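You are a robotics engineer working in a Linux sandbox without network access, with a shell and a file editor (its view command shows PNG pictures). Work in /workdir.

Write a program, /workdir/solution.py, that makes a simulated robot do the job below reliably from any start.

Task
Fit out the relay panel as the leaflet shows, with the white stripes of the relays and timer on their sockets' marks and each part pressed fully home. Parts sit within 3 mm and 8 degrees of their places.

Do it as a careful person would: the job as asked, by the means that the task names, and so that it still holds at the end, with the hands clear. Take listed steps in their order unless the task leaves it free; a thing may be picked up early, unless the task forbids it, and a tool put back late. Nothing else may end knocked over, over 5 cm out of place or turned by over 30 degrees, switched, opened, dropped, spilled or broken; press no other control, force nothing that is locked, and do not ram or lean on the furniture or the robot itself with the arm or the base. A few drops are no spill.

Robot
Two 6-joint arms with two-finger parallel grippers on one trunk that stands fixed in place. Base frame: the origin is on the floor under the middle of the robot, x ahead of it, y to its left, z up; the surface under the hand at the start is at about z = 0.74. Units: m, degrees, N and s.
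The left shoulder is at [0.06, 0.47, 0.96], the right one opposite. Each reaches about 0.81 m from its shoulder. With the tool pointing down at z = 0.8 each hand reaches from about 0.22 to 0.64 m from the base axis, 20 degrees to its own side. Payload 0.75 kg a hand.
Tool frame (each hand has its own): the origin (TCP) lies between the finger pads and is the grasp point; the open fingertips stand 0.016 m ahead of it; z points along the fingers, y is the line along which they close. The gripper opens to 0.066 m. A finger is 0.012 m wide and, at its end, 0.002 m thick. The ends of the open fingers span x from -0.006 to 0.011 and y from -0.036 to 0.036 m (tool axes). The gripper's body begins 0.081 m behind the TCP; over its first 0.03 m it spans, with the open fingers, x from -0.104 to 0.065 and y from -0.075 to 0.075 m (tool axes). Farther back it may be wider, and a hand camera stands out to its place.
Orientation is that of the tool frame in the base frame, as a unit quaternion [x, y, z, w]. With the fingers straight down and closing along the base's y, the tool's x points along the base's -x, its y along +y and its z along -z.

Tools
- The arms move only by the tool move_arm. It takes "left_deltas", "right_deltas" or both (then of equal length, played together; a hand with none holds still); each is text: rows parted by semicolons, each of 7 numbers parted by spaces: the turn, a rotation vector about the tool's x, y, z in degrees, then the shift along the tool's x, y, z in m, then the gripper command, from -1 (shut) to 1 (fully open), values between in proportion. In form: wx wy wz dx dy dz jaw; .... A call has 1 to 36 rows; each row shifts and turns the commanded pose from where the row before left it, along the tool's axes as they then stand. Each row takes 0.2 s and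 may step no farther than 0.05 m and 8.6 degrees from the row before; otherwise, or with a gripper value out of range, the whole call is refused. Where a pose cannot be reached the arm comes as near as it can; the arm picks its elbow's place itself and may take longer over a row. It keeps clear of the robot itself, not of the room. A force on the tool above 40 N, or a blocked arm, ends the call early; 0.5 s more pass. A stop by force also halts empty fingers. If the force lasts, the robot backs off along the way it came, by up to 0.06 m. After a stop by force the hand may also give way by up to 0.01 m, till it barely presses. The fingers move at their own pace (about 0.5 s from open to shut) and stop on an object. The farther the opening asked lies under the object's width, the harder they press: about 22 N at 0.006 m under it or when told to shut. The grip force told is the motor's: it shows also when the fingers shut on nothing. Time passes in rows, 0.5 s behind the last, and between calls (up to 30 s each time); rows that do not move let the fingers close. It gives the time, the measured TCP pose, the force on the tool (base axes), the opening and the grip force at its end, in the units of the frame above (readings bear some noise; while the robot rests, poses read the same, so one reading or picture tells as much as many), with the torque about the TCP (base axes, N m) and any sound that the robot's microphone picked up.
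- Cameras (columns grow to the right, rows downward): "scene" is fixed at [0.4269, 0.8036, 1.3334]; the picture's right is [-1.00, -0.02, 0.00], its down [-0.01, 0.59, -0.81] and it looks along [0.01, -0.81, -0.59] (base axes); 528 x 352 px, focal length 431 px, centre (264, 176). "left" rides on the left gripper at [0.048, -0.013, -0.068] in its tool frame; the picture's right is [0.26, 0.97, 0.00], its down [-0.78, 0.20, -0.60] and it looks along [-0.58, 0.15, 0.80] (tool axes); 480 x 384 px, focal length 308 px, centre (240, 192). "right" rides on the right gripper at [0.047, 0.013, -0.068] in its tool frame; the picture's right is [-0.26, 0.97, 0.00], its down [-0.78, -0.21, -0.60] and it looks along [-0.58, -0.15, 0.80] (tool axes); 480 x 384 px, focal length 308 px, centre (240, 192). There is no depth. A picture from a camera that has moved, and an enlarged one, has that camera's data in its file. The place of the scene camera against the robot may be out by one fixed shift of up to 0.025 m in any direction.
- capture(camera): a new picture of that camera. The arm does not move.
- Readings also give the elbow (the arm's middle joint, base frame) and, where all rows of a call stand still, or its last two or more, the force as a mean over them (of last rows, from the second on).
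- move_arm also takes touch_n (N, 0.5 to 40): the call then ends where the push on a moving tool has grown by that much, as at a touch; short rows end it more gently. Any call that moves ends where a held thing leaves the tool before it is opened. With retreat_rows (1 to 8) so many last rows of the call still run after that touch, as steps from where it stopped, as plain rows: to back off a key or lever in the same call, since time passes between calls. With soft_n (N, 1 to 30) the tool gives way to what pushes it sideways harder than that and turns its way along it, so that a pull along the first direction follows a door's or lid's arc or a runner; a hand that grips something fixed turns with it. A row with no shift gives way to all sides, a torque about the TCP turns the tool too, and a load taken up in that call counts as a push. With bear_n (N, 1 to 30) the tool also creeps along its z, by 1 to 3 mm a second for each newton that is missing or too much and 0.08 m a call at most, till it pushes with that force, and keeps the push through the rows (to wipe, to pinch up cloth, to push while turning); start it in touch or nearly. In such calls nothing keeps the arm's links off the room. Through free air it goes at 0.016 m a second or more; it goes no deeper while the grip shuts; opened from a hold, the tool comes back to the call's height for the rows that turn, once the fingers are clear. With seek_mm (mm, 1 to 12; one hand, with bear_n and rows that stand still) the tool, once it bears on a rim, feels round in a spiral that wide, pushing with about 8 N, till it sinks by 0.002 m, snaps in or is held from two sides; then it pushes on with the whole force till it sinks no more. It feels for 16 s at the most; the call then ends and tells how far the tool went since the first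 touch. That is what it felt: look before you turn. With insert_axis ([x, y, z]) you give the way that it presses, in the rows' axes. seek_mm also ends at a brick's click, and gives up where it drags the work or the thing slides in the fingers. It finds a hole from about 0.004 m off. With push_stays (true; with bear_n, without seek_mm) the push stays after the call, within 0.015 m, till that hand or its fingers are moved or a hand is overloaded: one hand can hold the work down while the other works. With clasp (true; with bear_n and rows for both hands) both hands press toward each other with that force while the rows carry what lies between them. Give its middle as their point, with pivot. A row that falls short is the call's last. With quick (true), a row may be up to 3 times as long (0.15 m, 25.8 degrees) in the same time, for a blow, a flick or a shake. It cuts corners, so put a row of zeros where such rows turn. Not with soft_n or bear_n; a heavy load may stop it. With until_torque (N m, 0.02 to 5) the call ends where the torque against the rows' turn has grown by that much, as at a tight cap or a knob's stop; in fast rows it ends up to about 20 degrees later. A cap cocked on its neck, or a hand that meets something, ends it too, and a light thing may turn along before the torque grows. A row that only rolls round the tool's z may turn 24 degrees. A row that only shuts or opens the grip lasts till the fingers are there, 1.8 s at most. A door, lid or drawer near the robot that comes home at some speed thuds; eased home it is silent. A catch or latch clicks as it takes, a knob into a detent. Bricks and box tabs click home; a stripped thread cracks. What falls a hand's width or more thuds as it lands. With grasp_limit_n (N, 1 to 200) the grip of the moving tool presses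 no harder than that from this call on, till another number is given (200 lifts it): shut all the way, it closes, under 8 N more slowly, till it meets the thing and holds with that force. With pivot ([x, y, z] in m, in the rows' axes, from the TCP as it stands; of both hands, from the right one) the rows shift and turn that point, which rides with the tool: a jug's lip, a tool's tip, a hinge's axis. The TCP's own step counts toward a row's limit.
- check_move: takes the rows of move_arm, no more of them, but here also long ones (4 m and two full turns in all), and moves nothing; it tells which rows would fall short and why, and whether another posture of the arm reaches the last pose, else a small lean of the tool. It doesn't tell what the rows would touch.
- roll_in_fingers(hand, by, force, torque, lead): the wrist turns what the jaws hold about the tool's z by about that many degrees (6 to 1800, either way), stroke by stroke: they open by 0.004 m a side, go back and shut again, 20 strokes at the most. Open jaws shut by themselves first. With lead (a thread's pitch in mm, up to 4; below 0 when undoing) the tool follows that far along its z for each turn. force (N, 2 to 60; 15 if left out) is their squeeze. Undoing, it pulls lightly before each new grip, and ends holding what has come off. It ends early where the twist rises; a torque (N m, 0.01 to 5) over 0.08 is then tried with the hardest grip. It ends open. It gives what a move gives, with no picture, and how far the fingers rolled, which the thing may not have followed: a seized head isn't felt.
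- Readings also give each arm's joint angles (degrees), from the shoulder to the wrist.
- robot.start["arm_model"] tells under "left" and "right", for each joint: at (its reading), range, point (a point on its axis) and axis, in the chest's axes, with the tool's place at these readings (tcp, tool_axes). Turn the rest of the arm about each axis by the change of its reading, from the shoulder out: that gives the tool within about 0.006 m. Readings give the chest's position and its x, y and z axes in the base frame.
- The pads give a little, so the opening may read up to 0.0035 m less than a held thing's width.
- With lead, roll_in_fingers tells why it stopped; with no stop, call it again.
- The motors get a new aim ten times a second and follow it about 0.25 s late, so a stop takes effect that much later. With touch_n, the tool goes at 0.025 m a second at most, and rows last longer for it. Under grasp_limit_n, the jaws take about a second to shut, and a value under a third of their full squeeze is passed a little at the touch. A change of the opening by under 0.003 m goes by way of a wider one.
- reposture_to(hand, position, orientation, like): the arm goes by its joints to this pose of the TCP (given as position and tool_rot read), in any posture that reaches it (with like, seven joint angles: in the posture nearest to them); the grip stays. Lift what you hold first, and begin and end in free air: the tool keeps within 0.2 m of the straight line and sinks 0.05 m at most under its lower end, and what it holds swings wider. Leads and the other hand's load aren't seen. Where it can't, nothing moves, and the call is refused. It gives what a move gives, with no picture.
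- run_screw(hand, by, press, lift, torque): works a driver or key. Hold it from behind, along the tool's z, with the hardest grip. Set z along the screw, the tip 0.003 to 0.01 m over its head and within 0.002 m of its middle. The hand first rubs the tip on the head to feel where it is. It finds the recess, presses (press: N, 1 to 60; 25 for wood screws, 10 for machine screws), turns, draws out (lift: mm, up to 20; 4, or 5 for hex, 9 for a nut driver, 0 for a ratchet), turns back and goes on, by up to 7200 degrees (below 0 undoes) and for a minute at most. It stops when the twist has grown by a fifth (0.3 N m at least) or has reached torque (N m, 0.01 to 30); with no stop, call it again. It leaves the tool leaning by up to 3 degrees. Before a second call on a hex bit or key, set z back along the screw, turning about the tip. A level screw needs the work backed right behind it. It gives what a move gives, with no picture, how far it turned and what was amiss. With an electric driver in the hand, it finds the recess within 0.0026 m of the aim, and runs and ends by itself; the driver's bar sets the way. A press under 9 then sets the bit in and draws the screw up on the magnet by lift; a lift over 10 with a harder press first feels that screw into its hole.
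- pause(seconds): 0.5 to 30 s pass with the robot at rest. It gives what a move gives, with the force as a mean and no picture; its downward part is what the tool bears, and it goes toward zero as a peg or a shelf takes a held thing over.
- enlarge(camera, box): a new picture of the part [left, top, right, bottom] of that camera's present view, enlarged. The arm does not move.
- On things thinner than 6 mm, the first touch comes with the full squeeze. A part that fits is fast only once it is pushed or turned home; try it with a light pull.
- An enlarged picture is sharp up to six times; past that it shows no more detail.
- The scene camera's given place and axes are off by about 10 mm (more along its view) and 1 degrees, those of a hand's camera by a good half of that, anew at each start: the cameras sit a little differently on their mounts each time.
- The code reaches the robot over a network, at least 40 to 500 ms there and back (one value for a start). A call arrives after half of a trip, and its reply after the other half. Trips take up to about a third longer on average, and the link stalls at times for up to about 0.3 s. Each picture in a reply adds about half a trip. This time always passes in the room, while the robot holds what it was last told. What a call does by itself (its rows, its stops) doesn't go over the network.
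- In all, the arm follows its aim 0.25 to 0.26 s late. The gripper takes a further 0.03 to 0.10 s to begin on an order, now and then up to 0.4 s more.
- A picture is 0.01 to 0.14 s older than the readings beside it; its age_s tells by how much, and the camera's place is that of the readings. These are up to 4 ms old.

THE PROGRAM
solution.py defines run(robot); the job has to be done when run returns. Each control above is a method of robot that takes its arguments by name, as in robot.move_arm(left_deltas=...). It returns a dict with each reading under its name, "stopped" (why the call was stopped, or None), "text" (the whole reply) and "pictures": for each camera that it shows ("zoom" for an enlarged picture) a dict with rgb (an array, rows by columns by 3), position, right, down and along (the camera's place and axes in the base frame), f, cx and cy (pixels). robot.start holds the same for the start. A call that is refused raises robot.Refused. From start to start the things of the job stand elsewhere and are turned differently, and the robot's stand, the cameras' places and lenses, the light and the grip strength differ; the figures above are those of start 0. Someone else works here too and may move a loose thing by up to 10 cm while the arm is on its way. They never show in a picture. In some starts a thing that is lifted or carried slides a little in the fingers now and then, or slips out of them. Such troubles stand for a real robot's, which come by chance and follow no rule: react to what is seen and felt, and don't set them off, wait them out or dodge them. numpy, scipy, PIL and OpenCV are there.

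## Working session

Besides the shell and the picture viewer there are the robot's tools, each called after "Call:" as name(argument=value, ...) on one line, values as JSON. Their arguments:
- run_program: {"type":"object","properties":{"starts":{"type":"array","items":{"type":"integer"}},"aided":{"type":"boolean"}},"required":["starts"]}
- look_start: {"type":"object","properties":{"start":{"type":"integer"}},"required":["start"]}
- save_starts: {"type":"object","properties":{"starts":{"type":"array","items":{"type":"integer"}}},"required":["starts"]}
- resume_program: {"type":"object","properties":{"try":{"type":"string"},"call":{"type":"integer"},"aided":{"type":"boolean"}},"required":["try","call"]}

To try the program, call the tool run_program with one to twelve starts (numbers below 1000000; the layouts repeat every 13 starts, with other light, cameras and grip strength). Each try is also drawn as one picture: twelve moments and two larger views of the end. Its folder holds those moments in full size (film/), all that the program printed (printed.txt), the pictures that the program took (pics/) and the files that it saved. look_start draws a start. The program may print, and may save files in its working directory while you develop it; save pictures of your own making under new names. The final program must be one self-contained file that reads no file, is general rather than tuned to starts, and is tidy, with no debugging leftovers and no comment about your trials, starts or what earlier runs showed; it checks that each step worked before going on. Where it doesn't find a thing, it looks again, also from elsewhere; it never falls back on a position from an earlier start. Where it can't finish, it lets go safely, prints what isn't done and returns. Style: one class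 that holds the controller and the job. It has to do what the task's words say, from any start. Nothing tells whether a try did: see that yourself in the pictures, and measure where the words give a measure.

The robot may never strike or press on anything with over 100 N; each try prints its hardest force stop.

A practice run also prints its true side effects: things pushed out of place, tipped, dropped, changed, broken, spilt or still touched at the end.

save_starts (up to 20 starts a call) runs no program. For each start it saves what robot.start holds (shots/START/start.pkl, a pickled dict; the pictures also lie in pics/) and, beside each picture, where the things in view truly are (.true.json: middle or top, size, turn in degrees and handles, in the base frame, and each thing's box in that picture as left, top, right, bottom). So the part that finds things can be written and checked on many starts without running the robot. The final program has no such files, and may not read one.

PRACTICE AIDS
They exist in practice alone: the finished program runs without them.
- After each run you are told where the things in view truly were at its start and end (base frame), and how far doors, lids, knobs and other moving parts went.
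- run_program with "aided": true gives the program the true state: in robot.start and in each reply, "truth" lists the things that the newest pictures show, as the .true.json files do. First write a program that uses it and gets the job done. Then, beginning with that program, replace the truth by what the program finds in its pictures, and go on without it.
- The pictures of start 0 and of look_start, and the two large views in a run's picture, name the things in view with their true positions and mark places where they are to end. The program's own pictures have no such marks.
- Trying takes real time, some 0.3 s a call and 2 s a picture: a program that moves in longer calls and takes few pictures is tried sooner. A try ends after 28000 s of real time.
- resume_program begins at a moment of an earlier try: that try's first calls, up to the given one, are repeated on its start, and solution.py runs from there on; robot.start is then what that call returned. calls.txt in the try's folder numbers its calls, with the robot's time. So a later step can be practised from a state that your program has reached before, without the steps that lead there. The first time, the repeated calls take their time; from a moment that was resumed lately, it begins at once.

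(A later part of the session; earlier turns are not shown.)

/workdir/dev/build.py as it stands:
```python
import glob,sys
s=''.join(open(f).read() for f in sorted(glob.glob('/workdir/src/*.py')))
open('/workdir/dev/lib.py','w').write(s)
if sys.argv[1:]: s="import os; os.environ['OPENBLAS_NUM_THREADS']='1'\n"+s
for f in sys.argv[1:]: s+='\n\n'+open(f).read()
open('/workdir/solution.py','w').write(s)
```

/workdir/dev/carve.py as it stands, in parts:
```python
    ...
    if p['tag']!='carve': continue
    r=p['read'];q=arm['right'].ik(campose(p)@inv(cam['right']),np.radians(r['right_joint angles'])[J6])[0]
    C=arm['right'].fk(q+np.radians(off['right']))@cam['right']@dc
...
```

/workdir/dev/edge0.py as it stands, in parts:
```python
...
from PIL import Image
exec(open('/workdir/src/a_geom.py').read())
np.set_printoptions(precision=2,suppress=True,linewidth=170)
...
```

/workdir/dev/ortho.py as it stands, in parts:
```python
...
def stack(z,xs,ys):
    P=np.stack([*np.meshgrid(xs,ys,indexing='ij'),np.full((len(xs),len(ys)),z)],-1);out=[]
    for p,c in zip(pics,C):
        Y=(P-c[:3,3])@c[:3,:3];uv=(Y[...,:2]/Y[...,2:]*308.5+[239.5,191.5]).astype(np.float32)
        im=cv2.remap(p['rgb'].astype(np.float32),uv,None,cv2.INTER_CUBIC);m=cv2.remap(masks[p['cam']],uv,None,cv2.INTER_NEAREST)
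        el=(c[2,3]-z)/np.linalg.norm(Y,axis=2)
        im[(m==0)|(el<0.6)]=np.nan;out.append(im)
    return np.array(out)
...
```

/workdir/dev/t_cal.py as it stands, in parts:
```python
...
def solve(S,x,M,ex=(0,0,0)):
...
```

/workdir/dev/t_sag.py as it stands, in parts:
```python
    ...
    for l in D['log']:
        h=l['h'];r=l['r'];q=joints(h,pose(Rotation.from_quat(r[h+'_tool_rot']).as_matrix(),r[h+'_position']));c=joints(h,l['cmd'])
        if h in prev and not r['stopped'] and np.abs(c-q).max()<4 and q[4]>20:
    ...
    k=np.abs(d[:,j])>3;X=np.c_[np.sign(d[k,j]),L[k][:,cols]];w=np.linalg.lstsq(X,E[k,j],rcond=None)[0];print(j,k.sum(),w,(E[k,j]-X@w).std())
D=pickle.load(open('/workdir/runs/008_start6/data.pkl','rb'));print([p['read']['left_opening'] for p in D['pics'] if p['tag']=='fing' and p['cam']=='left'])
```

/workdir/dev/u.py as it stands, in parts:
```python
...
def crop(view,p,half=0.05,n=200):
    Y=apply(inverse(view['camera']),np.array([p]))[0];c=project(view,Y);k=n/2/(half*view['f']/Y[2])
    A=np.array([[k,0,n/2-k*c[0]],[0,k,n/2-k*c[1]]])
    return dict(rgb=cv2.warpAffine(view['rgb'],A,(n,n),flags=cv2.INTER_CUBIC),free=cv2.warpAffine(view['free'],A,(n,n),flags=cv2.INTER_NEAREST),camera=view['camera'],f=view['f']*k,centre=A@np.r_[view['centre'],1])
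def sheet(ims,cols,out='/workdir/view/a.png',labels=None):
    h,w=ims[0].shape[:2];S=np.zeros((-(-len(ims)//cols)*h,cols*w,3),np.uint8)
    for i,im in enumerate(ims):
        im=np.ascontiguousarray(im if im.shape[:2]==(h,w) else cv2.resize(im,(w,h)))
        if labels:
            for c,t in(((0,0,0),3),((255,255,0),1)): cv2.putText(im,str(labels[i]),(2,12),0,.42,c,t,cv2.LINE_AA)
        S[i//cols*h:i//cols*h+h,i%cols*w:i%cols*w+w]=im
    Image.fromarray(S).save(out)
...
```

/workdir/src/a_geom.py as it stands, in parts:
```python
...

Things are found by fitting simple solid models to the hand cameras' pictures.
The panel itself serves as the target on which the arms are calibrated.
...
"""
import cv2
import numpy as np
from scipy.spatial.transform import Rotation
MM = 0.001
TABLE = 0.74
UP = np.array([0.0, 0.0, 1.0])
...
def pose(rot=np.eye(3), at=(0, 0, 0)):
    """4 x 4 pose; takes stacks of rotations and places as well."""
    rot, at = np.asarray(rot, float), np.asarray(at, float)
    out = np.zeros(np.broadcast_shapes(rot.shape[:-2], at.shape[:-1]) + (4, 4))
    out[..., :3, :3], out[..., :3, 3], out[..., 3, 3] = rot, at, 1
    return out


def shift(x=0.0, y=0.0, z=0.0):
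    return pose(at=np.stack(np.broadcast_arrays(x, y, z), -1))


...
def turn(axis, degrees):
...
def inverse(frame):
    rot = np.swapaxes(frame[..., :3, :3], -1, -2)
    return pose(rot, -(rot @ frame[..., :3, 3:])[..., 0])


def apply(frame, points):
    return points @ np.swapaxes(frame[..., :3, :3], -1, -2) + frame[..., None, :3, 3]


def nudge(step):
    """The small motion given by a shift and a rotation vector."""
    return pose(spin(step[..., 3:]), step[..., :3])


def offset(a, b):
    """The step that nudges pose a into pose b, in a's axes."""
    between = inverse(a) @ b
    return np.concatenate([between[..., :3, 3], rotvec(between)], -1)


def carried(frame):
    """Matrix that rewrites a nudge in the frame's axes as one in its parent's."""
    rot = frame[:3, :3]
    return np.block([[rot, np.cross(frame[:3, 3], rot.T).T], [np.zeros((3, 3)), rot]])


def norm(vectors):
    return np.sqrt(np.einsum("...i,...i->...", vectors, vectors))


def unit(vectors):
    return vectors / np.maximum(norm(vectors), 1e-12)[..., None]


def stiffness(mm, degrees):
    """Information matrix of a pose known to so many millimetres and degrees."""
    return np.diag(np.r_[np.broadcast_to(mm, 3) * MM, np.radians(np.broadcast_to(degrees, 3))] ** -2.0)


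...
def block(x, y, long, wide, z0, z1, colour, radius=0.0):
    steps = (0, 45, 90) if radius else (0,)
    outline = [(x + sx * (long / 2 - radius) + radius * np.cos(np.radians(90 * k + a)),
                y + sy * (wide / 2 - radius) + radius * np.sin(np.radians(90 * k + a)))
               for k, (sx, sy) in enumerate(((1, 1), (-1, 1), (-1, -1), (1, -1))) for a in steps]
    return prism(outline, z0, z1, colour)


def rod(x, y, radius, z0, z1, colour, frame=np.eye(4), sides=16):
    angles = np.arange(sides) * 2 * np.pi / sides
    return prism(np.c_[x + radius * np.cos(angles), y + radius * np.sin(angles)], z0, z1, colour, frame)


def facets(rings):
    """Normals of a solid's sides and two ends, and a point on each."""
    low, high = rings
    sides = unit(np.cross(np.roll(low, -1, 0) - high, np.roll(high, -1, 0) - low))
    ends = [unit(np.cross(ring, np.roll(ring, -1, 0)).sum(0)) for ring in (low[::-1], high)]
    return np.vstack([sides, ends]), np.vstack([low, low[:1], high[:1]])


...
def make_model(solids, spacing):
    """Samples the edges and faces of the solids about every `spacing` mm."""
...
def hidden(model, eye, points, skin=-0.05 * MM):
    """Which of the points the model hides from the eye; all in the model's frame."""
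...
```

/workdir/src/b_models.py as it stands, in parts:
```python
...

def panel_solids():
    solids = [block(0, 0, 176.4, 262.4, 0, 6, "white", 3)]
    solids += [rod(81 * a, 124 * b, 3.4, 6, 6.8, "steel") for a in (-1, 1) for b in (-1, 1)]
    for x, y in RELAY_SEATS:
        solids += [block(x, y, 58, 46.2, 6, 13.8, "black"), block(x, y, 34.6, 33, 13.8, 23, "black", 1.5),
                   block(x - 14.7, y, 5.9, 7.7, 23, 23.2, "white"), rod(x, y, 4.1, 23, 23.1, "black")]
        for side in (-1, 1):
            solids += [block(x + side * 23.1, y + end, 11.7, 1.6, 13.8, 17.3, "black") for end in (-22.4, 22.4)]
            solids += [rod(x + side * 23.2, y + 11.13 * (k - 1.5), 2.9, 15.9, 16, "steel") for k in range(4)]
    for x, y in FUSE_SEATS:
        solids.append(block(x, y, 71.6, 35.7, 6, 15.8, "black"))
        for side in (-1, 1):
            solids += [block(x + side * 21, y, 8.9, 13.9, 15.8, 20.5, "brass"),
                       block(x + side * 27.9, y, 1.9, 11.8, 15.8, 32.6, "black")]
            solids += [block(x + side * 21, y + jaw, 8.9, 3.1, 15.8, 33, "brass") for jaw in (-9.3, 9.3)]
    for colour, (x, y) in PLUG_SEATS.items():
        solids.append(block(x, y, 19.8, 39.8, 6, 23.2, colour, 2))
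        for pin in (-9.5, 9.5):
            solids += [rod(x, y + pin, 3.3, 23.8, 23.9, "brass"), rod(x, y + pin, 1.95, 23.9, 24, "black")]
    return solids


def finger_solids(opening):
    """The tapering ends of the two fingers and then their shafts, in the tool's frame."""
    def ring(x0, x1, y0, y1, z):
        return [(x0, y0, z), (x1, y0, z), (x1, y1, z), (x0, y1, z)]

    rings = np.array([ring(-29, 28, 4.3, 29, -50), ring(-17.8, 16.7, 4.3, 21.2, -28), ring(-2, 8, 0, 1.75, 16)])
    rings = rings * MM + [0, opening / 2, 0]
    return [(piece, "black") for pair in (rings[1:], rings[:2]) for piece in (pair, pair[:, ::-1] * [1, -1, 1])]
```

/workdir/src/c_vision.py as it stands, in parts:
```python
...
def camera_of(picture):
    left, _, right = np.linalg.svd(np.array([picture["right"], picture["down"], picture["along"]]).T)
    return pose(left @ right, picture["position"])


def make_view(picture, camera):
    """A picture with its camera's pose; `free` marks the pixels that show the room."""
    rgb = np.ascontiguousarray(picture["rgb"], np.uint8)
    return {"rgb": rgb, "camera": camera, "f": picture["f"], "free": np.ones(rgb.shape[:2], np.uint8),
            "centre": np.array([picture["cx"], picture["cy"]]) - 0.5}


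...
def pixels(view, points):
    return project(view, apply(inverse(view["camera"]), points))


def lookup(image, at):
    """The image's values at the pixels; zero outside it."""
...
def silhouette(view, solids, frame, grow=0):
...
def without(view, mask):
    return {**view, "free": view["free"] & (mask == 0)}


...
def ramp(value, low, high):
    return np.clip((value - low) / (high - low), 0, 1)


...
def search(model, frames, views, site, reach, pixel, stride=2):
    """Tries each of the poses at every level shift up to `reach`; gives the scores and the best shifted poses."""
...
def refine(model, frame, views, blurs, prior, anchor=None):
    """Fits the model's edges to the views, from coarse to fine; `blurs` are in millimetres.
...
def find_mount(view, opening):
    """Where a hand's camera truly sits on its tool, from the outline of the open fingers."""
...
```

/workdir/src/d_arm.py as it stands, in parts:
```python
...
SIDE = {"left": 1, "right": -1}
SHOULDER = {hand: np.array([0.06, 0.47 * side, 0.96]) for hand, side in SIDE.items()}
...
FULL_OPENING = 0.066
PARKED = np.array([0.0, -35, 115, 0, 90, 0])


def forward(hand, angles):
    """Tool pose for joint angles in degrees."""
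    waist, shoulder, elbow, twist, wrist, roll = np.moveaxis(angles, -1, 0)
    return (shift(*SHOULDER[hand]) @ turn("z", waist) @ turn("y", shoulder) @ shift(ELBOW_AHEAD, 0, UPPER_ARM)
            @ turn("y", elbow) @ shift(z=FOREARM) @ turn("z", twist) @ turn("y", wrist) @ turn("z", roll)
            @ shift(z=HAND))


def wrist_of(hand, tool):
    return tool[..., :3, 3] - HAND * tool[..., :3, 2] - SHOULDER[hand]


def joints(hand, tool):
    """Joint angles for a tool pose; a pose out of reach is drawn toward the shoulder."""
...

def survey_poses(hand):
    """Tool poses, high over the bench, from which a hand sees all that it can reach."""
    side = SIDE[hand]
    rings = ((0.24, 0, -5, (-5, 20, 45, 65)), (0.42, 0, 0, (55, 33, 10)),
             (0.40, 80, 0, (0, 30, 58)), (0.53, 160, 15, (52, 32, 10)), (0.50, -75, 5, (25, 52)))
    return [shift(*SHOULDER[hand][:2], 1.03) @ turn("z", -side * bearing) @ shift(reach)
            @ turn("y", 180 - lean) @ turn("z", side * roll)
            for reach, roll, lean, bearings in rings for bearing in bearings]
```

```bash
cd /workdir; python3 - <<'E'
p='src/b_models.py';s=open(p).read()
s=s.replace('''

def panel_solids():''','''RELAY_RESTS = [(x, y) for x in (-61, 5) for y in (202, 268)]
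PLUG_RESTS = [(79, 240 + 43.6 * (k - 1.5)) for k in range(4)]


def panel_solids():''',1)
s=s.replace('''def finger_solids''','''def holder_solids():
    """The wooden holders that are screwed down beside the panel."""
    solids = [block(-28, 235, 124, 124, 0, 19, "wood"), block(79, 240, 45, 163, 0, 20, "wood"),
              block(-60, -240, 45, 128, 0, 6, "wood")]
    solids += [rod(x, y, 11.3, 19, 19.1, "clear") for x, y in RELAY_RESTS]
    solids += [block(x, y, 25, 5, 20, 20.1, "black") for x, y in PLUG_RESTS]
    return solids + [block(-60 + x, -240 + y + side, 5, 3, 6, 10, "wood")
                     for x in (-18, 18) for y in (-46, 0, 46) for side in (-9, 9)]


def finger_solids''',1)
open(p,'w').write(s)
p='src/d_arm.py';s=open(p).read()
s=s[:s.index('def survey_poses')]+'''def strain(hand, tool):
    """How near a pose takes the arm to its limits: 0 is easy, infinite is out of reach."""
    waist, _, elbow, twist, wrist, roll = np.abs(np.moveaxis(joints(hand, tool), -1, 0))
    near = np.array([ramp(norm(wrist_of(hand, tool)), 0.54, 0.595), ramp(elbow, 130, 150), ramp(waist, 90, 110),
                     ramp(twist, 60, 120), ramp(wrist, 35, 14), ramp(wrist, 105, 120), ramp(roll, 150, 168)])
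    return np.where(near.max(0) < 1, (near ** 2).sum(0), np.inf)


def droop(angles):
    """How far gravity pulls each joint past its command."""
    shoulder, elbow, _, wrist = np.moveaxis(np.radians(angles[..., 1:5]), -1, 0)
    reach = np.stack([np.sin(shoulder + 0.2), np.sin(shoulder + elbow), np.sin(shoulder + elbow + wrist)], -1)
    return reach @ np.array([[0, 0.7, 0, 0, 0, 0], [0, 0.4, 0.4, 0, 0, 0], [0, 0.1, 0.1, 0, 0.1, 0]])


def between(a, b, shares):
    """Poses along the straight way from a to b."""
    return a @ nudge(offset(a, b) * np.asarray(shares)[:, None])


def paced(path, stride):
    """Picks the rows of a move from a finely divided path, so that it starts and ends gently."""
    steps = offset(path[:-1], path[1:])
    along = np.r_[0, np.cumsum(np.maximum(norm(steps[:, :3]) / stride, norm(steps[:, 3:]) / np.radians(7.5)))]
    count = int(along[-1]) + 4
    pace = np.minimum(np.minimum(np.arange(1, count + 1) / 2, np.arange(count, 0, -1) / 4), 1)
    place = np.interp(np.cumsum(pace) / pace.sum() * along[-1], along, np.arange(len(path)))
    index = np.minimum(place.astype(int), len(steps) - 1)
    return path[index] @ nudge(steps[index] * (place - index)[:, None])


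def hand_points(opening):
    """Points on the fingers and, with some room to spare, round the gripper, its camera and the wrist."""
    def grid(x0, x1, y0, y1, z, step):
        xs, ys = (np.linspace(a, b, int((b - a) / step) + 2) for a, b in ((x0, x1), (y0, y1)))
        return [(x, y, z) for x in xs for y in ys]

    levels, spans = (-72, -47, -28, 17), ((-33, -33, -19, -1), (33, 33, 18, 8), (0, 2, 4, 0), (36, 32, 23, 2))
    finger = np.array([point for z in (17, 14, 11, 8, 4, 0, -5, -10, -16, -22, -28, -37, -47, -60)
                       for point in grid(*(np.interp(z, levels, span) for span in spans), z, 10)])
    finger = finger * MM + [0, opening / 2, 0]
    body = (grid(-44, 30, -86, 86, -67, 13) + grid(-44, 30, -86, 86, -100, 22) + grid(42, 71, -30, 30, -63, 13)
            + grid(42, 71, -30, 30, -90, 15) + grid(-110, -50, -29, 29, -89, 15) + grid(-127, -60, -29, 29, -108, 20))
    for z in (-130, -165, -200, -235):
        body += grid(-48, 35, -40, 40, z, 28)
    return np.vstack([finger, finger * [1, -1, 1], np.array(body) * MM])


# ---------------------------------------------------------------- calibration

JOINT_DOUBT = [0.9, 0.5, 0.5, 3.0, 2.5, 3.0]
MOUNT_DOUBT = [0.15 * MM] * 3 + [np.radians(0.3)] * 3


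def panel_pose(errors):
    return shift(errors[0], errors[1], TABLE) @ turn("z", errors[2])


def arm_errors(errors, hand):
    """A hand's joint offsets and the nudge of its camera, out of all the calibrated numbers."""
    return errors[3:].reshape(2, 2, 6)[list(SIDE).index(hand)]


def calibrate(errors, mounts, sightings):
    """Finds the panel's place and the arms' errors that explain where the cameras saw the panel."""
    doubt = np.r_[1, 1, 30, (JOINT_DOUBT + MOUNT_DOUBT) * 2]
    stacks = {hand: [np.array(column) for column in zip(*seen)] for hand, seen in sightings.items() if seen}

    def misfits(guess):
        rows = []
        for hand, (angles, cameras, scales) in stacks.items():
            offsets, mount = arm_errors(guess, hand)
            expected = forward(hand, angles + offsets) @ nudge(mount) @ mounts[hand]
            rows.append(scales @ offset(expected, panel_pose(guess) @ cameras)[..., None])
        return np.concatenate(rows)[..., 0]

    for outlier in (1e6, 100, 20):
        now = misfits(errors)
        rates = np.array([(misfits(errors + step) - now).ravel() / 1e-4 for step in np.diag(doubt) * 1e-4])
        weighted = rates * np.repeat(1 / (1 + (now ** 2).sum(1) / outlier), 6)
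        errors = errors - doubt * np.linalg.solve(weighted @ rates.T + np.eye(len(doubt)),
                                                  weighted @ now.ravel() + errors / doubt)
    return errors


# ---------------------------------------------------------------- the height of things on the bench

CELL = 0.002
MAP_CORNER = np.array([0.15, -0.8])
MAP_SIZE = (420, 792)


def cells(points):
    return ((points[..., :2] - MAP_CORNER) / CELL)[..., ::-1]


def raise_map(heights, solids, frame):
    """Enters the solids, standing at this pose, in a map of heights."""
    for rings, _ in solids:
        rings = apply(frame, rings)
        normals, anchors = facets(rings)
        at = cells(rings.reshape(-1, 3))[:, ::-1]
        box = tuple(slice(*np.clip([int(low), int(high) + 2], 0, size))
                    for low, high, size in zip(at.min(0), at.max(0), MAP_SIZE))
        ground = np.moveaxis(np.mgrid[box], 0, -1) * CELL + MAP_CORNER
        rise = np.where(np.abs(normals[:, 2]) < 1e-6, 1e-6, normals[:, 2])
        level = ((normals * anchors).sum(1) - ground @ normals[:, :2].T) / rise
        top, bottom = level[..., rise > 0].min(-1), level[..., rise < 0].max(-1)
        heights[box] = np.maximum(heights[box], np.where(top > bottom, top, 0))
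    return heights


def padded(heights, margin):
    """The map with everything grown sideways by the margin."""
    size = 2 * round(margin / CELL) + 1
    return cv2.dilate(heights, cv2.getStructuringElement(cv2.MORPH_ELLIPSE, (size, size)))


def headroom(heights, frames, points):
    """How far the points stand above the map, at the least, for each of the poses."""
    placed = apply(frames, points)
    return (placed[..., 2] - np.maximum(lookup(heights, cells(placed)), TABLE)).min(-1)
'''
s=s.replace("PARKED = np.array([0.0, -35, 115, 0, 90, 0])","PARKED = np.array([0.0, -35, 115, 0, 90, 0])\nFRICTION = np.array([0.2, 0.7, 0.45, 0.2, 0.35, 0.35])")
open(p,'w').write(s)
E
cat > src/g_control.py <<'E'


# ---------------------------------------------------------------- the controller and the job

class PanelFitter:
    """Drives the two arms and fits out the panel."""

    def __init__(self, robot):
        self.robot = robot
        self.reading = robot.start
        self.aim = {hand: self.read_pose(hand) for hand in SIDE}
        self.jaws = {hand: FULL_OPENING for hand in SIDE}
        self.aim_known = {hand: False for hand in SIDE}
        self.told_mounts = {hand: inverse(self.aim[hand]) @ camera_of(robot.start["pictures"][hand])
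                            for hand in SIDE}
        self.mounts = dict(self.told_mounts)
        self.errors = np.zeros(27)
        self.sightings = {hand: [] for hand in SIDE}
        self.station = make_model(panel_solids() + holder_solids(), 3)
        self.ground = np.full(MAP_SIZE, TABLE + 0.2, np.float32)
        self.parts = []
        self.held = None

    # ------------------------------------------------------------ moving

    @property
    def panel(self):
        return panel_pose(self.errors)

    def read_pose(self, hand):
        return pose(Rotation.from_quat(self.reading[hand + "_tool_rot"]).as_matrix(),
                    self.reading[hand + "_position"])

    def true_angles(self, hand, told):
        return joints(hand, told) + arm_errors(self.errors, hand)[0]

    def tool(self, hand):
        """Where the tool truly is."""
        return forward(hand, self.true_angles(hand, self.read_pose(hand)))

    def order_for(self, hand, tool, lead=0):
        """The command that brings the tool to a true pose."""
        angles = joints(hand, tool)
        return forward(hand, angles - arm_errors(self.errors, hand)[0] - droop(angles) + lead)

    def play(self, hand, orders, **options):
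        """Sends commanded poses as rows; tells whether all of them ran."""
        for first in range(0, len(orders), 36):
            chunk = np.array([self.aim[hand], *orders[first:first + 36]])
            steps = offset(chunk[:-1], chunk[1:])
            jaw = np.full(len(steps), 2 * self.jaws[hand] / FULL_OPENING - 1)
            rows = np.c_[np.degrees(steps[:, 3:]), steps[:, :3], jaw]
            text = "; ".join(" ".join(f"{value:.6f}" for value in row) for row in rows)
            self.reading = self.robot.move_arm(**{hand + "_deltas": text}, **options)
            self.aim[hand] = chunk[-1]
            if self.reading["stopped"] or "bear_n" in options:
                self.aim[hand], self.aim_known[hand] = self.order_for(hand, self.tool(hand)), False
            if self.reading["stopped"]:
                return False
        return True

    def renew_aim(self, hand):
        """After a stop the commanded pose isn't known; this sets it anew, in free air."""
        if self.aim_known[hand]:
            return
        order = self.order_for(hand, self.tool(hand))
        try:
            self.reading = self.robot.reposture_to(
                hand=hand, position=order[:3, 3].tolist(), like=self.reading[hand + "_joint angles"],
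                orientation=Rotation.from_matrix(order[:3, :3]).as_quat().tolist())
            self.aim_known[hand] = True
        except self.robot.Refused:
            pass
        self.aim[hand] = order

    def set_jaws(self, hand, opening, **options):
        self.jaws[hand] = min(opening, FULL_OPENING)
        self.play(hand, [self.aim[hand]] * 3, **options)

    def heights(self, but=None):
        """Map of all that stands on the bench."""
        heights = self.ground.copy()
        for part in self.parts:
            if part is not but and part is not self.held:
                raise_map(heights, part["kind"]["solids"], part["pose"])
        return heights

    def travel(self, hand, goal, gap=0.02):
        """Takes the tool to a true pose: up as far as needed, across by the joints, and down."""
        self.renew_aim(hand)
        start, shares = self.tool(hand), np.linspace(0, 1, 50)
        points = hand_points(max(self.jaws[hand], self.reading[hand + "_opening"]))
        if self.held:
            points = np.vstack([points, apply(self.held["in_hand"], self.held["kind"]["rough"]["points"])])
        first, last = joints(hand, np.array([start, goal]))
        across = forward(hand, first + (last - first) * shares[:, None])
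        lift = shift(z=max(gap - headroom(padded(self.heights(), 0.016), across, points).min(), 0))
        path = np.concatenate([between(start, lift @ start, shares), lift @ across,
                               between(lift @ goal, goal, shares)])
        return self.play(hand, list(paced(self.order_for(hand, path), 0.04)) + [self.order_for(hand, goal)] * 2)

    def settle(self, hand, goal, within, tries, way=-UP):
        """Brings the tool to a true pose, always from the same side, so that friction acts alike each time.

        Gives the lead of the joints with which the tool then goes on along the way.
        """
        behind = pose(at=-0.008 * way) @ goal
        sense = np.sign(joints(hand, goal) - joints(hand, behind))
        lead = sense * FRICTION
        for attempt in range(tries):
            self.play(hand, [self.order_for(hand, behind, lead - 2.4 * sense * FRICTION)] * 2
                      + list(self.order_for(hand, between(behind, goal, [-0.5, 0.2, 0.7, 1, 1]), lead)))
            tool = self.tool(hand)
            miss = tool[:3, 3] - goal[:3, 3]
            self.note("settle", miss * 1e3, offset(goal, tool)[3:] * 57.3, joints(hand, goal) - joints(hand, tool))
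            if norm(miss - 0.6 * way * (miss @ way)) < within or attempt == tries - 1:
                break
            lead = lead + (joints(hand, goal) - joints(hand, tool)) * (0.6 if attempt else 1)
        return lead

    def park(self, hand):
        if np.abs(joints(hand, self.aim[hand]) - PARKED)[:3].max() > 10:
            self.travel(hand, forward(hand, PARKED))

    # ------------------------------------------------------------ looking

    def look(self, hand, at=None, zoom=2):
        """Takes a picture, enlarged round a point if one is given, and leaves out the fingers."""
        if at is None:
            picture = self.robot.capture(camera=hand)["pictures"][hand]
        else:
            whole = make_view(self.robot.start["pictures"][hand], self.tool(hand) @ self.mounts[hand])
            size = np.array(whole["free"].shape[::-1])
            corner = np.clip(pixels(whole, at[None])[0] - size / zoom / 2, 0, size - size / zoom)
            box = [int(value) for value in (*corner, *(corner.astype(int) + size / zoom))]
            picture = self.robot.enlarge(camera=hand, box=box)["pictures"]["zoom"]
        told = camera_of(picture) @ inverse(self.told_mounts[hand])
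        view = {**make_view(picture, self.mounts[hand]), "hand": hand, "told": told}
        fingers = finger_solids(self.reading[hand + "_opening"])
        return self.placed(without(view, silhouette(view, fingers, np.eye(4), view["f"] / 80)))

    def placed(self, view):
        """The view with its camera where the present calibration puts it."""
        hand = view["hand"]
        tool = forward(hand, self.true_angles(hand, view["told"]))
        return {**view, "tool": tool, "camera": tool @ nudge(arm_errors(self.errors, hand)[1]) @ self.mounts[hand]}

    def sight_panel(self, view):
        """Finds the panel in a view and improves the calibration by it; tells whether it was found."""
        hand, rough = view["hand"], rough_panel()
        known, seen = any(self.sightings.values()), len(self.sightings[hand])
        guess = self.panel if known else shift(0.5, 0, TABLE)
        if known and lookup(view["free"], pixels(view, apply(guess, rough["spots"]))).mean() < 0.25:
            return False
        if seen < 6:
            yaws, reach = (np.arange(-9, 10, 3), 0.06) if known else (np.arange(-180, 180, 4), 0.3)
            scores, poses = search(rough, guess @ turn("z", yaws), [view], guess[:3, 3], reach, 0.005)
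            guess = poses[scores.argmax()]
        blurs = (6, 4, 2.5, 1.5, 0.7, 0.3)[2 * (seen >= 6):]
        found, information, support = refine(self.station, guess, [view], blurs, stiffness(20, 4))
        self.note("sight", hand, support, offset(self.panel, found) * ([1e3] * 3 + [57.3] * 3))
        if support < 0.55:
            return False
        camera = inverse(found) @ view["camera"]
        change = carried(inverse(camera))
        spread = change @ np.linalg.inv(information / 20 + stiffness(50, 10)) @ change.T
        scale = np.linalg.cholesky(np.linalg.inv(spread + np.linalg.inv(stiffness(0.4, 0.1)))).T
        self.sightings[hand].append((joints(hand, view["told"]), camera, scale))
        self.errors = calibrate(self.errors, self.mounts, self.sightings)
        return True

    def find_panel(self):
        """Measures the cameras' mounts, finds the panel and calibrates each arm on it; gives the views."""
        views = []
        for hand in SIDE:
            self.park(hand)
        for hand, side in SIDE.items():
            best = 0
            for reach, bearing, roll in ((0.42, 55, 0), (0.42, 33, 0), (0.3, 45, 0), (0.42, 70, 0)):
                self.travel(hand, shift(*SHOULDER[hand][:2], 1.03) @ turn("z", -side * bearing) @ shift(reach)
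                            @ turn("y", 180) @ turn("z", side * roll))
                if best < 0.7:
                    picture = self.robot.capture(camera=hand)["pictures"][hand]
                    mount, support = find_mount(make_view(picture, self.told_mounts[hand]),
                                                self.reading[hand + "_opening"])
                    if support > best:
                        self.mounts[hand], best = mount, support
                views.append(self.look(hand))
                self.sight_panel(views[-1])
                if len(self.sightings[hand]) >= 2:
                    break
            if not self.sightings[hand]:
                return []
            for tool in survey_poses(hand, self.panel):
                self.travel(hand, tool)
                views.append(self.look(hand))
                self.sight_panel(views[-1])
            self.park(hand)
        return [self.placed(view) for view in views]

    def note(self, *words):
        pass
E
cat > src/e_plan.py <<'E'


# ---------------------------------------------------------------- where to look from

CAMERA = np.array([0.048, 0, -0.068])


def viewing_poses(hand, point, distance, slant):
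    """Tool poses that show the point between the open fingers, `slant` degrees off the tool's axis."""
    bearing = np.degrees(np.arctan2(*(point - SHOULDER[hand])[1::-1]))
    lean, swing, roll = (grid.ravel() for grid in np.meshgrid(
        np.arange(-24, 61, 12), np.arange(-36, 37, 12), np.arange(-160, 161, 20)))
    ahead = CAMERA + distance * turn("y", -slant)[:3, 2]
    tools = (pose(at=point) @ turn("z", bearing) @ turn("y", 180 - lean) @ turn("x", swing) @ turn("z", roll)
             @ pose(at=-ahead))
    return tools[strain(hand, tools) < 0.8]


def sight_lines(tools, point):
    return unit(apply(tools, CAMERA[None])[..., 0, :] - point)


def survey_poses(hand, panel):
    """Poses, high over the bench, that show a hand's side of the work place from several directions."""
    side, chosen = SIDE[hand], []
    for x, y, toward in ((0, 0, (0, 0.7)), (0, 0, (-0.7, 0)), (-0.16, 0.02, (0, 0)), (-0.16, 0.18, (0, -0.3)),
                         (-0.16, 0.33, (0, 0.1)), (-0.12, 0.2, (0.4, 0.3)), (0, 0.17, (0, 0)), (0, 0.33, (-0.3, -0.4)),
                         (0.13, 0.3, (0, 0)), (0.13, 0.18, (-0.2, 0.6)), (0.14, 0.05, (0, 0)),
                         (0.13, 0.2, (-0.7, -0.2))):
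        point = apply(panel, np.array([[x, y * side, 0]]))[0]
        tools = np.concatenate([viewing_poses(hand, point, distance, 21) for distance in (0.35, 0.4)])
        tools = tools[tools[:, 2, 3] > np.where(tools[:, 0, 3] > panel[0, 3] + 0.06, 1.03, 0.98)]
        if len(tools):
            wanted = unit(np.array([toward[0], toward[1] * side, 1]))
            cost = norm(sight_lines(tools, point) - wanted) + 0.1 * strain(hand, tools)
            chosen.append(tools[np.argmin(cost + np.abs(joints(hand, tools)[:, 5]) / 1500)])
    return chosen
E
python3 - <<'E'
p='/workdir/src/b_models.py';s=open(p).read()
s=s.replace('''def holder_solids''','''@functools.cache
def rough_panel():
    model = make_model(panel_solids(), 9)
    open_above = ~hidden(model, 9 * UP, model["spots"] + model["spot_normals"] * 1e-4)
    return {**model, **{name: model[name][open_above] for name in ("spots", "spot_normals", "colours")}}


def holder_solids''',1)
open(p,'w').write(s)
p='/workdir/src/a_geom.py';s=open(p).read()
s=s.replace('import cv2\n','import functools\n\nimport cv2\n');open(p,'w').write(s)
E
cat > dev/x_base.py <<'E'
import pickle,time,traceback
np.set_printoptions(precision=2,suppress=True,linewidth=200)
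U=np.array([1e3]*3+[57.3]*3)
class Dev(PanelFitter):
    def __init__(s,robot):
        s.logf=open('log.txt','w');s.views=[];s.moves=[];s.truth={};s.tag=''
        class R:
            def __getattr__(_,n):
                f=getattr(robot,n)
                if n not in('capture','enlarge'): return f
                def g(**k):
                    r=f(**k);t=r.get('truth') or [];s.now=t['things'] if isinstance(t,dict) else t
                    for t in s.now:
                        if 'centre' in t: s.truth[t['name'],tuple(np.round(t['centre'],2))]=t
                    return r
                return g
        super().__init__(R())
    def note(s,*w): print('%.0f'%s.reading['time'],*['%.3f'%x if isinstance(x,(float,np.floating)) else x for x in w],file=s.logf,flush=True)
    def look(s,*a,**k):
        v=super().look(*a,**k);v['tag']=s.tag;v['truth']=s.now;v['n']=len(s.views);s.views.append(v);return v
    def play(s,h,o,**k):
        a=s.aim[h];r=super().play(h,o,**k);s.moves.append((h,np.array([a,*o]),s.read_pose(h),s.aim_known[h]))
        if s.reading['stopped']: s.note('STOPPED',s.reading['stopped'])
        return r
    def dump(s): pickle.dump(dict(views=[s.placed(v) for v in s.views],panel=s.panel,truth=s.truth,moves=s.moves,errors=s.errors,sightings=s.sightings,mounts=s.mounts),open('data.pkl','wb'))
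E
cat > dev/x_close.py <<'E'
def run(robot):
    s=Dev(robot);s.tag='survey';s.find_panel();s.note(s.errors*1);s.ground[:]=TABLE+.075
    T=list(s.truth.values());rng=np.random.default_rng(1)
    x,y=s.panel[:2,3];s.ground[int((x+.23-.15)/CELL):]=1.0;s.ground[:,int((y+.42+.8)/CELL):]=.89;s.ground[:,:max(int((y-.45+.8)/CELL),0)]=.9
    for h in SIDE:
        done=[]
        for t in T:
            p=np.array(t['centre'])
            if not any(k in t['name'] for k in('relay','timer','fuse','plug')) or 'leaflet' in t['name'] or (p[1]>0)!=(h=='left') or any(norm(p-d)<.01 for d in done): continue
            done.append(p);c=viewing_poses(h,p,.19,14);c=c[headroom(s.ground,c,hand_points(.066))>.02];L=[]
            for k in range(3):
                if not len(c): break
                d=sight_lines(c,p);cost=np.abs(joints(h,c)-joints(h,s.tool(h))).max(1)/300+(1-d[:,2])*(2 if not L else .3)
                for l in L: cost+=np.maximum(.8-norm(d-l),0)*2
                i=cost.argmin();L.append(d[i]);s.travel(h,c[i]);s.tag=(t['name'],tuple(p),t.get('yaw'),t.get('tilt'));s.look(h,p,2.4)
        for k in range(5):
            p=apply(s.panel,np.array([[rng.uniform(-.06,.05),rng.uniform(-.1,.1),.02]]))[0];c=viewing_poses(h,p,.18,14);c=c[headroom(s.ground,c,hand_points(.066))>.015]
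            if not len(c): continue
            g=c[rng.integers(len(c))];s.travel(h,shift(z=.01)@g);s.note('goal',joints(h,g));s.settle(h,g,0,5);s.tag='panel';s.sight_panel(s.look(h))
        s.park(h)
    s.note(s.errors[:2]*1e3,s.errors);s.dump()
E
python3 dev/build.py dev/x_base.py dev/x_close.py; cd dev; python3 -c "
from u import *
for h,y in(('left',.16),('right',.16)):
  for T in survey_poses(h,shift(.53,y,.74)): print(joints(h,T).round(),T[:3,3])
print(len(hand_points(.03)))"
```

```text
[ -7.  37.  47. -22. 105.  42.] [0.54 0.34 1.01]
[-65.  23.  76.  36.  92.   2.] [0.35 0.12 1.  ]
[-37.  21.  72. -11. 100. -36.] [0.37 0.19 1.01]
[-50.  22.  81.  27. 103.  57.] [0.37 0.24 0.99]
[ 23.   7.  96. -19.  96. -42.] [0.38 0.53 1.01]
[ -8.  25.  69.   2.  98. 109.] [0.5  0.41 0.99]
[-30.  27.  64.  23.  94.  67.] [0.51 0.3  1.01]
[-29.  22.  73.  31. 103.  10.] [0.46 0.36 1.02]
[-10.  26.  58.  16.  74. 147.] [0.62 0.43 1.06]
[ 19.  26.  75. -50.  76. -85.] [0.58 0.49 1.01]
[-37.  38.  51.  30.  75.  97.] [0.59 0.2  1.  ]
[-33.  20.  76.  27.  83.  -8.] [0.5  0.29 1.01]
[  43.   33.   62.    8.   51. -114.] [ 0.51 -0.03  1.  ]
[  78.   49.   43.  -47.   62. -152.] [0.32 0.14 0.98]
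[ 60.  38.  48.  14.  71. 112.] [0.33 0.08 1.  ]
[  63.   38.   45.  -13.   87. -152.] [0.36 0.01 1.01]
[28. 15. 83. 23. 89. 62.] [ 0.39 -0.2   1.01]
[ 21.  39.  48.  42.  93. 124.] [ 0.51 -0.16  1.02]
[ 39.  37.  49.  15.  71. 130.] [ 0.5  -0.05  1.  ]
[  63.   40.   47.  -42.   93. -124.] [ 0.43 -0.06  1.02]
[  37.   26.   74.  -23.   48. -137.] [ 0.56 -0.16  0.99]
[  25.   25.   75.    9.   46. -116.] [ 0.58 -0.19  1.  ]
[  51.   39.   54.  -26.   44. -135.] [0.53 0.02 1.01]
[  65.   45.   53.  -58.   72. -100.] [0.46 0.   0.98]
722
```

Call:
run_program(starts=[39,40,48], aided=true)

```text
start 39: the program ran to its end; ended at 565 s after 217 calls; force stops 0; side effects: none; picture: runs/012_start39/film.png
truly, at the start (base frame, m): blue topped relay middle [0.428, 0.023, 0.772], turned 10.0 degrees; orange relay middle [0.369, 0.105, 0.772], turned 87.0 degrees; blue topped relay middle [0.312, 0.234, 0.772], turned 125.0 degrees; grey timer middle [0.49, 0.203, 0.766], turned 158.0 degrees; green fuse middle [0.485, -0.093, 0.747], turned -71.0 degrees; green fuse middle [0.72, -0.181, 0.747], turned -171.0 degrees; red fuse middle [0.615, -0.135, 0.747], turned 81.0 degrees; clear fuse cover middle [0.542, -0.196, 0.758], turned 25.0 degrees; clear fuse cover middle [0.573, -0.296, 0.758], turned -160.0 degrees; clear fuse cover middle [0.278, -0.045, 0.758], turned -16.0 degrees; red link plug middle [0.292, 0.152, 0.759], turned 100.0 degrees; yellow link plug middle [0.412, -0.033, 0.759], turned 93.0 degrees; blue link plug middle [0.614, 0.399, 0.759], turned -160.0 degrees; black link plug middle [0.674, 0.131, 0.759], turned -94.0 degrees; new blue coil middle [0.485, -0.36, 0.753], turned -82.0 degrees
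truly, at the end (base frame, m): blue topped relay middle [0.428, 0.023, 0.772], turned 10.0 degrees; orange relay middle [0.369, 0.105, 0.772], turned 87.0 degrees; blue topped relay middle [0.312, 0.234, 0.772], turned 125.0 degrees; grey timer middle [0.49, 0.203, 0.766], turned 158.0 degrees; green fuse middle [0.485, -0.093, 0.747], turned -71.0 degrees; green fuse middle [0.72, -0.181, 0.747], turned -171.0 degrees; red fuse middle [0.615, -0.135, 0.747], turned 81.0 degrees; clear fuse cover middle [0.542, -0.196, 0.758], turned 25.0 degrees; clear fuse cover middle [0.573, -0.296, 0.758], turned -160.0 degrees; clear fuse cover middle [0.278, -0.045, 0.758], turned -16.0 degrees; red link plug middle [0.292, 0.152, 0.759], turned 100.0 degrees; yellow link plug middle [0.412, -0.033, 0.759], turned 93.0 degrees; blue link plug middle [0.614, 0.399, 0.759], turned -160.0 degrees; black link plug middle [0.674, 0.131, 0.759], turned -94.0 degrees; grey arc cover middle [0.5, -0.52, 0.83], turned -90.0 degrees; red armature middle [0.5, -0.52, 0.812], turned -90.0 degrees

start 40: the program ran to its end; ended at 496 s after 218 calls; force stops 0; side effects: none; picture: runs/012_start40/film.png
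truly, at the start (base frame, m): blue topped relay middle [0.389, -0.057, 0.756], turned -107.0 degrees; orange relay middle [0.371, 0.242, 0.756], turned 68.0 degrees; blue topped relay middle [0.421, -0.001, 0.772], turned -119.0 degrees; grey timer middle [0.529, 0.112, 0.774], turned 81.0 degrees; green fuse middle [0.448, -0.204, 0.747], turned 103.0 degrees; green fuse middle [0.375, -0.405, 0.747], turned -42.0 degrees; red fuse middle [0.568, -0.445, 0.747], turned 127.0 degrees; clear fuse cover middle [0.556, -0.215, 0.758], turned 99.0 degrees; clear fuse cover middle [0.616, -0.342, 0.758], turned -151.0 degrees; clear fuse cover middle [0.315, -0.221, 0.758], turned 65.0 degrees; red link plug middle [0.666, -0.128, 0.759], turned 76.0 degrees; yellow link plug middle [0.636, 0.098, 0.746], turned 119.0 degrees; blue link plug middle [0.682, 0.188, 0.759], turned 68.0 degrees; black link plug middle [0.429, 0.046, 0.751], turned 179.0 degrees; new blue coil middle [0.485, -0.46, 0.753], turned -82.0 degrees
truly, at the end (base frame, m): blue topped relay middle [0.389, -0.057, 0.756], turned -107.0 degrees; orange relay middle [0.371, 0.242, 0.756], turned 68.0 degrees; blue topped relay middle [0.421, -0.001, 0.772], turned -119.0 degrees; grey timer middle [0.529, 0.112, 0.774], turned 81.0 degrees; green fuse middle [0.448, -0.204, 0.747], turned 103.0 degrees; green fuse middle [0.375, -0.405, 0.747], turned -42.0 degrees; red fuse middle [0.568, -0.445, 0.747], turned 127.0 degrees; clear fuse cover middle [0.556, -0.215, 0.758], turned 99.0 degrees; clear fuse cover middle [0.616, -0.342, 0.758], turned -151.0 degrees; clear fuse cover middle [0.315, -0.221, 0.758], turned 65.0 degrees; red link plug middle [0.666, -0.128, 0.759], turned 76.0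 degrees; yellow link plug middle [0.636, 0.098, 0.746], turned 119.0 degrees; blue link plug middle [0.682, 0.188, 0.759], turned 68.0 degrees; black link plug middle [0.429, 0.046, 0.751], turned 179.0 degrees; grey arc cover middle [0.5, -0.62, 0.83], turned -90.0 degrees; red armature middle [0.5, -0.62, 0.812], turned -90.0 degrees

start 48: the program ran to its end; ended at 595 s after 222 calls; force stops 0; side effects: none; picture: runs/012_start48/film.png
truly, at the start (base frame, m): blue topped relay middle [0.517, 0.228, 0.756], turned 22.0 degrees; orange relay middle [0.346, 0.078, 0.772], turned -147.0 degrees; blue topped relay middle [0.397, -0.061, 0.772], turned -126.0 degrees; grey timer middle [0.574, 0.024, 0.768], turned 0.0 degrees; green fuse middle [0.427, -0.147, 0.752], turned 125.0 degrees; green fuse middle [0.386, -0.424, 0.747], turned -137.0 degrees; red fuse middle [0.291, -0.246, 0.747], turned 97.0 degrees; clear fuse cover middle [0.546, -0.463, 0.758], turned 102.0 degrees; clear fuse cover middle [0.391, -0.279, 0.758], turned -45.0 degrees; clear fuse cover middle [0.611, -0.329, 0.758], turned -117.0 degrees; red link plug middle [0.309, -0.133, 0.759], turned -26.0 degrees; yellow link plug middle [0.349, -0.082, 0.759], turned -101.0 degrees; blue link plug middle [0.514, 0.012, 0.749], turned -22.0 degrees; black link plug middle [0.665, -0.153, 0.759], turned -8.0 degrees
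truly, at the end (base frame, m): blue topped relay middle [0.517, 0.228, 0.756], turned 22.0 degrees; orange relay middle [0.346, 0.078, 0.772], turned -147.0 degrees; blue topped relay middle [0.397, -0.061, 0.772], turned -126.0 degrees; grey timer middle [0.574, 0.024, 0.768], turned 0.0 degrees; green fuse middle [0.427, -0.147, 0.752], turned 125.0 degrees; green fuse middle [0.386, -0.424, 0.747], turned -137.0 degrees; red fuse middle [0.291, -0.246, 0.747], turned 97.0 degrees; clear fuse cover middle [0.546, -0.463, 0.758], turned 102.0 degrees; clear fuse cover middle [0.391, -0.279, 0.758], turned -45.0 degrees; clear fuse cover middle [0.611, -0.329, 0.758], turned -117.0 degrees; red link plug middle [0.309, -0.133, 0.759], turned -26.0 degrees; yellow link plug middle [0.349, -0.082, 0.759], turned -101.0 degrees; blue link plug middle [0.514, 0.012, 0.749], turned -22.0 degrees; black link plug middle [0.665, -0.153, 0.759], turned -8.0 degrees; blue work shirt middle [0.517, 0.423, 0.784], its own corners (two of the hem, then the upper outer ends) [[0.423, 0.415, 0.744], [0.527, 0.442, 0.742], [0.436, 0.294, 0.752], [0.448, 0.482, 0.741]], the middle of its top edge [0.627, 0.391, 0.744], 12% lying open; new blue coil middle [0.485, -0.56, 0.753], turned -82.0 degrees
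```

```bash
cd /workdir; grep -v -E "settle|goal" runs/012_start39/log.txt | awk 'NR<6||NR>26' | cut -c1-220; grep -E "settle|goal" runs/012_start39/log.txt | head -36; cat > dev/t_sag.py <<'E'
from u import *
A=[]
for fn in glob.glob('/workdir/runs/012*/data.pkl'):
    D=pickle.load(open(fn,'rb'))
    for h,o,T,known in D['moves']:
        q=joints(h,T);c=joints(h,o);rad=turn('z',q[0])[:3,0]
        if known and len(o)==8: A.append((c[-1]-q,c[-1]-c[1],[np.sin(np.radians(q[1]+11)),np.sin(np.radians(q[1]+q[2])),T[:3,2]@rad,T[:3,2]@turn('z',q[0])[:3,1],0,0]))
E,d,L=np.array(A).transpose(1,0,2)
for j,cols in enumerate(([],[0,1,2],[1,2],[3],[2],[])):
    k=np.abs(d[:,j])>.1;X=np.c_[np.sign(d[k,j]),L[k][:,cols]];w=np.linalg.lstsq(X,E[k,j],rcond=None)[0];print(j,k.sum(),w,(E[k,j]-X@w).std())
E
cd dev; python3 t_sag.py
```

```text
14 sight left 0.546 [530.56  81.37  -8.72   0.57   0.25  -0.55]
20 sight left 0.653 [524.25  73.64  -8.93   1.54   1.68   0.51]
25 sight left 0.657 [-0.32  2.15 -0.25  0.24 -0.31 -0.09]
32 sight left 0.701 [ 2.43 -2.1   5.05 -0.58 -0.28 -0.27]
41 sight left 0.689 [ 0.08  0.64  1.12  0.27 -0.08 -0.01]
514 sight right 0.644 [-0.94 -1.08  0.   -0.32  0.33  0.08]
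529 sight right 0.631 [-0.57 -1.18  0.28 -0.17  0.16  0.02]
544 sight right 0.621 [-0.48 -0.87 -0.   -0.25  0.11 -0.04]
559 sight right 0.661 [-0.57 -0.59 -0.36  0.49  0.06  0.17]
565 [535.16  56.82] [ 0.54  0.06 -0.43 -0.35  0.06 -0.04 -0.2  -2.24  0.48  0.   -0.   -0.    0.   -0.    0.    0.79  0.54 -0.34 -3.47 -0.19  3.27 -0.    0.    0.   -0.   -0.01  0.  ]
325 goal [ -47.57   42.58   67.91   28.63   66.49 -106.69]
327 settle [-1.14  0.41 -2.01] [ 0.08  0.44 -0.44] [-0.09  0.21 -0.68  0.33  0.66  0.44]
329 settle [-0.55  1.2  -1.79] [-0.13 -0.33 -0.06] [ 0.06 -0.03 -0.39 -0.39  0.12  0.46]
332 settle [ 0.56 -0.6   0.66] [ 0.05 -0.16  0.42] [ 0.05 -0.12  0.31 -0.14 -0.19 -0.39]
334 settle [-0.22  0.11 -0.45] [-0.12  0.06  0.11] [-0.01 -0.06  0.05  0.09 -0.09 -0.16]
336 settle [0.77 0.5  0.95] [ 0.01 -0.27  0.07] [-0.01 -0.01  0.12 -0.26 -0.17 -0.02]
341 goal [-47.34  54.05  46.    17.11  58.5  -15.16]
343 settle [-1.86  1.56 -3.19] [-0.11  0.12 -0.04] [ 0.06  0.43 -1.44 -0.3   0.8   0.51]
346 settle [-0.32 -1.3   2.47] [ 0.21 -0.   -0.01] [ 0.04 -0.05  0.6   0.31 -0.48 -0.25]
348 settle [-0.12  0.26 -2.82] [-0.28  0.43 -0.11] [ 0.07 -0.56  0.61 -0.2  -0.57  0.27]
350 settle [ 1.33 -1.41  2.72] [ 0.11 -0.58 -0.12] [-0.02  0.1   0.18 -0.    0.33  0.03]
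353 settle [-0.21  0.01  0.79] [ 0.44 -0.08  0.04] [-0.13  0.28 -0.35  0.51  0.3  -0.4 ]
358 goal [-44.42  39.61  70.1   15.45  60.87  84.77]
360 settle [-1.44  0.86 -1.73] [ 0.17 -0.11 -0.16] [ 0.    0.1  -0.5   0.08  0.23  0.21]
363 settle [ 0.43 -0.84  0.86] [-0.46 -0.11 -0.12] [-0.02  0.19 -0.21  0.08  0.49  0.07]
365 settle [-0.13  0.17 -0.64] [ 0.26 -0.08  0.01] [-0.03 -0.17  0.23  0.13 -0.3  -0.11]
367 settle [ 0.34 -0.16  0.18] [ 0.04  0.2  -0.14] [ 0.06 -0.1   0.19 -0.22 -0.16  0.28]
370 settle [-0.84  0.07 -0.24] [ 0.24 -0.08  0.11] [ 0.03 -0.04  0.07  0.12 -0.27 -0.15]
375 goal [-46.74  53.98  44.97  -0.07  57.04 -19.82]
378 settle [-0.4   1.1  -0.57] [ 0.13 -0.12 -0.23] [-0.07  0.48 -1.07  0.13  0.76  0.09]
380 settle [-0.94 -1.54 -0.41] [0.04 0.17 0.14] [ 0.14 -0.33  0.6   0.04 -0.42 -0.03]
382 settle [-0.95 -0.15 -0.51] [-0.19  0.03  0.42] [ 0.14  0.06 -0.19 -0.27  0.04 -0.15]
385 settle [-1.13 -0.33 -0.8 ] [-0.02  0.07  0.01] [ 0.1   0.07 -0.26 -0.05  0.13  0.1 ]
387 settle [-0.72  0.39  0.83] [ 0.13 -0.12 -0.23] [-0.    0.45 -0.76  0.1   0.47  0.18]
394 goal [-33.12  55.51  39.81 -13.7   74.43 149.8 ]
396 settle [-1.38 -0.54 -0.21] [-0.17 -0.07  0.33] [ 0.06  0.35 -0.75  0.2   0.43 -0.42]
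398 settle [-0.08  1.04  0.1 ] [ 0.17  0.24 -0.3 ] [ 0.01  0.41 -0.75 -0.26  0.45  0.31]
401 settle [-0.67  0.26 -2.44] [-0.05 -0.23 -0.15] [-0.04 -0.05 -0.37  0.2   0.23 -0.04]
403 settle [ 0.12  0.85 -0.51] [ 0.06  0.1  -0.1 ] [-0.04  0.2  -0.47 -0.08  0.31  0.02]
405 settle [ 0.71  0.24 -1.01] [ 0.06  0.1  -0.09] [-0.02 -0.14  0.1  -0.1   0.1   0.09]
503 goal [ 44.46  55.41  42.27  -0.14  58.32 -39.67]
505 settle [ 2.7  -3.46 -1.17] [0.07 0.36 0.38] [ 0.33 -0.14  0.1   0.17 -0.2  -0.16]
507 settle [-1.84 -0.03 -4.49] [-0.22  0.27 -0.34] [-0.13 -0.12 -0.53  0.06  0.3   0.19]
510 settle [-2.39 -0.59 -2.42] [-0.48  0.35  0.04] [-0.08  0.02 -0.36 -0.13 -0.24 -0.04]
512 settle [2.09 2.28 4.21] [ 0.45 -0.4  -0.04] [-0.05 -0.28  1.19  0.13 -0.31 -0.07]
514 settle [-0.66  0.36 -4.42] [-0.21  0.12 -0.23] [-0.04 -0.38 -0.04 -0.08  0.2   0.24]
0 2 [0.24] 0.07603599434042962
1 142 [ 0.81  1.7  -2.49 -0.76] 0.28668912805106245
2 142 [ 0.14 -0.65  0.39] 0.5886683724398318
3 141 [0.19 0.17] 0.18470940321393609
4 142 [-0.14 -0.72] 0.3690976860359133
5 141 [0.16] 0.24940382518953066
```

```bash
cd /workdir; cat > dev/x_fine.py <<'E'
def run(robot):
    s=Dev(robot);h='left';rng=np.random.default_rng(0);s.park('right');s.ground[:]=TABLE+.075
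    for q in([-45,50,45,5,60,-20],[-44,30,75,15,65,80]):
        g=forward(h,np.array(q,float));g[2,3]=.88;s.travel(h,g);o=s.aim[h];q=joints(h,o);A=turn('z',q[0])[:3,:3];s.note(q)
        sense=np.sign(q-joints(h,shift(z=.008)@o))
        for style in 'EABCDFG':
            out=[];dq=[]
            for k in range(8):
                d=rng.uniform(-.0015,.0015,3)*(style!='E');G=pose(at=d)@o;up=lambda z,lead=0:forward(h,joints(h,shift(z=z*MM)@G)+lead);back=pose(at=A@[-.008,-.004,.022])@G;L=-2.4*sense*FRICTION
                path={'A':[up(8,L)]*2+[up(12),up(6.4),up(2.4),G,G],'B':[back]*2+[up(18),up(10),up(3),G,G],'C':[back]*2+[up(z) for z in(18,14,11,8,6,4,2.5,1.5,.7,0,0)],
                      'D':[up(8,L)]*2+[up(8*t,L*t) for t in(.8,.6,.45,.3,.2,.1,0,0)],'F':[up(8,L*1.5)]*2+[up(4,L*.75)]*2+[G,G],'G':[back]*2+[up(14)]*2+[up(6)]*3+[G,G,G]}[style.replace('E','A')]
                s.play(h,path);T=s.read_pose(h);out.append(np.r_[(T[:3,3]-G[:3,3])@A*1e3,offset(G,T)[3:]*57.3]);dq.append(joints(h,T)-joints(h,G))
            s.note(style,np.mean(out,0),np.std(out,0),np.std(dq,0))
E
python3 dev/build.py dev/x_base.py dev/x_fine.py; cd dev; cat > t_show.py <<'E'
from u import *
D=pickle.load(open(sys.argv[1],'rb'));V=[v for v in D['views'] if isinstance(v['tag'],tuple)]
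sheet([crop(v,v['tag'][1],.05,200)['rgb'] for v in V],9,labels=[v['tag'][0][:6]+' %d %d'%v['tag'][2:] for v in V])
E
python3 t_show.py ../runs/012_start48/data.pkl
```

```text
(no output)
```

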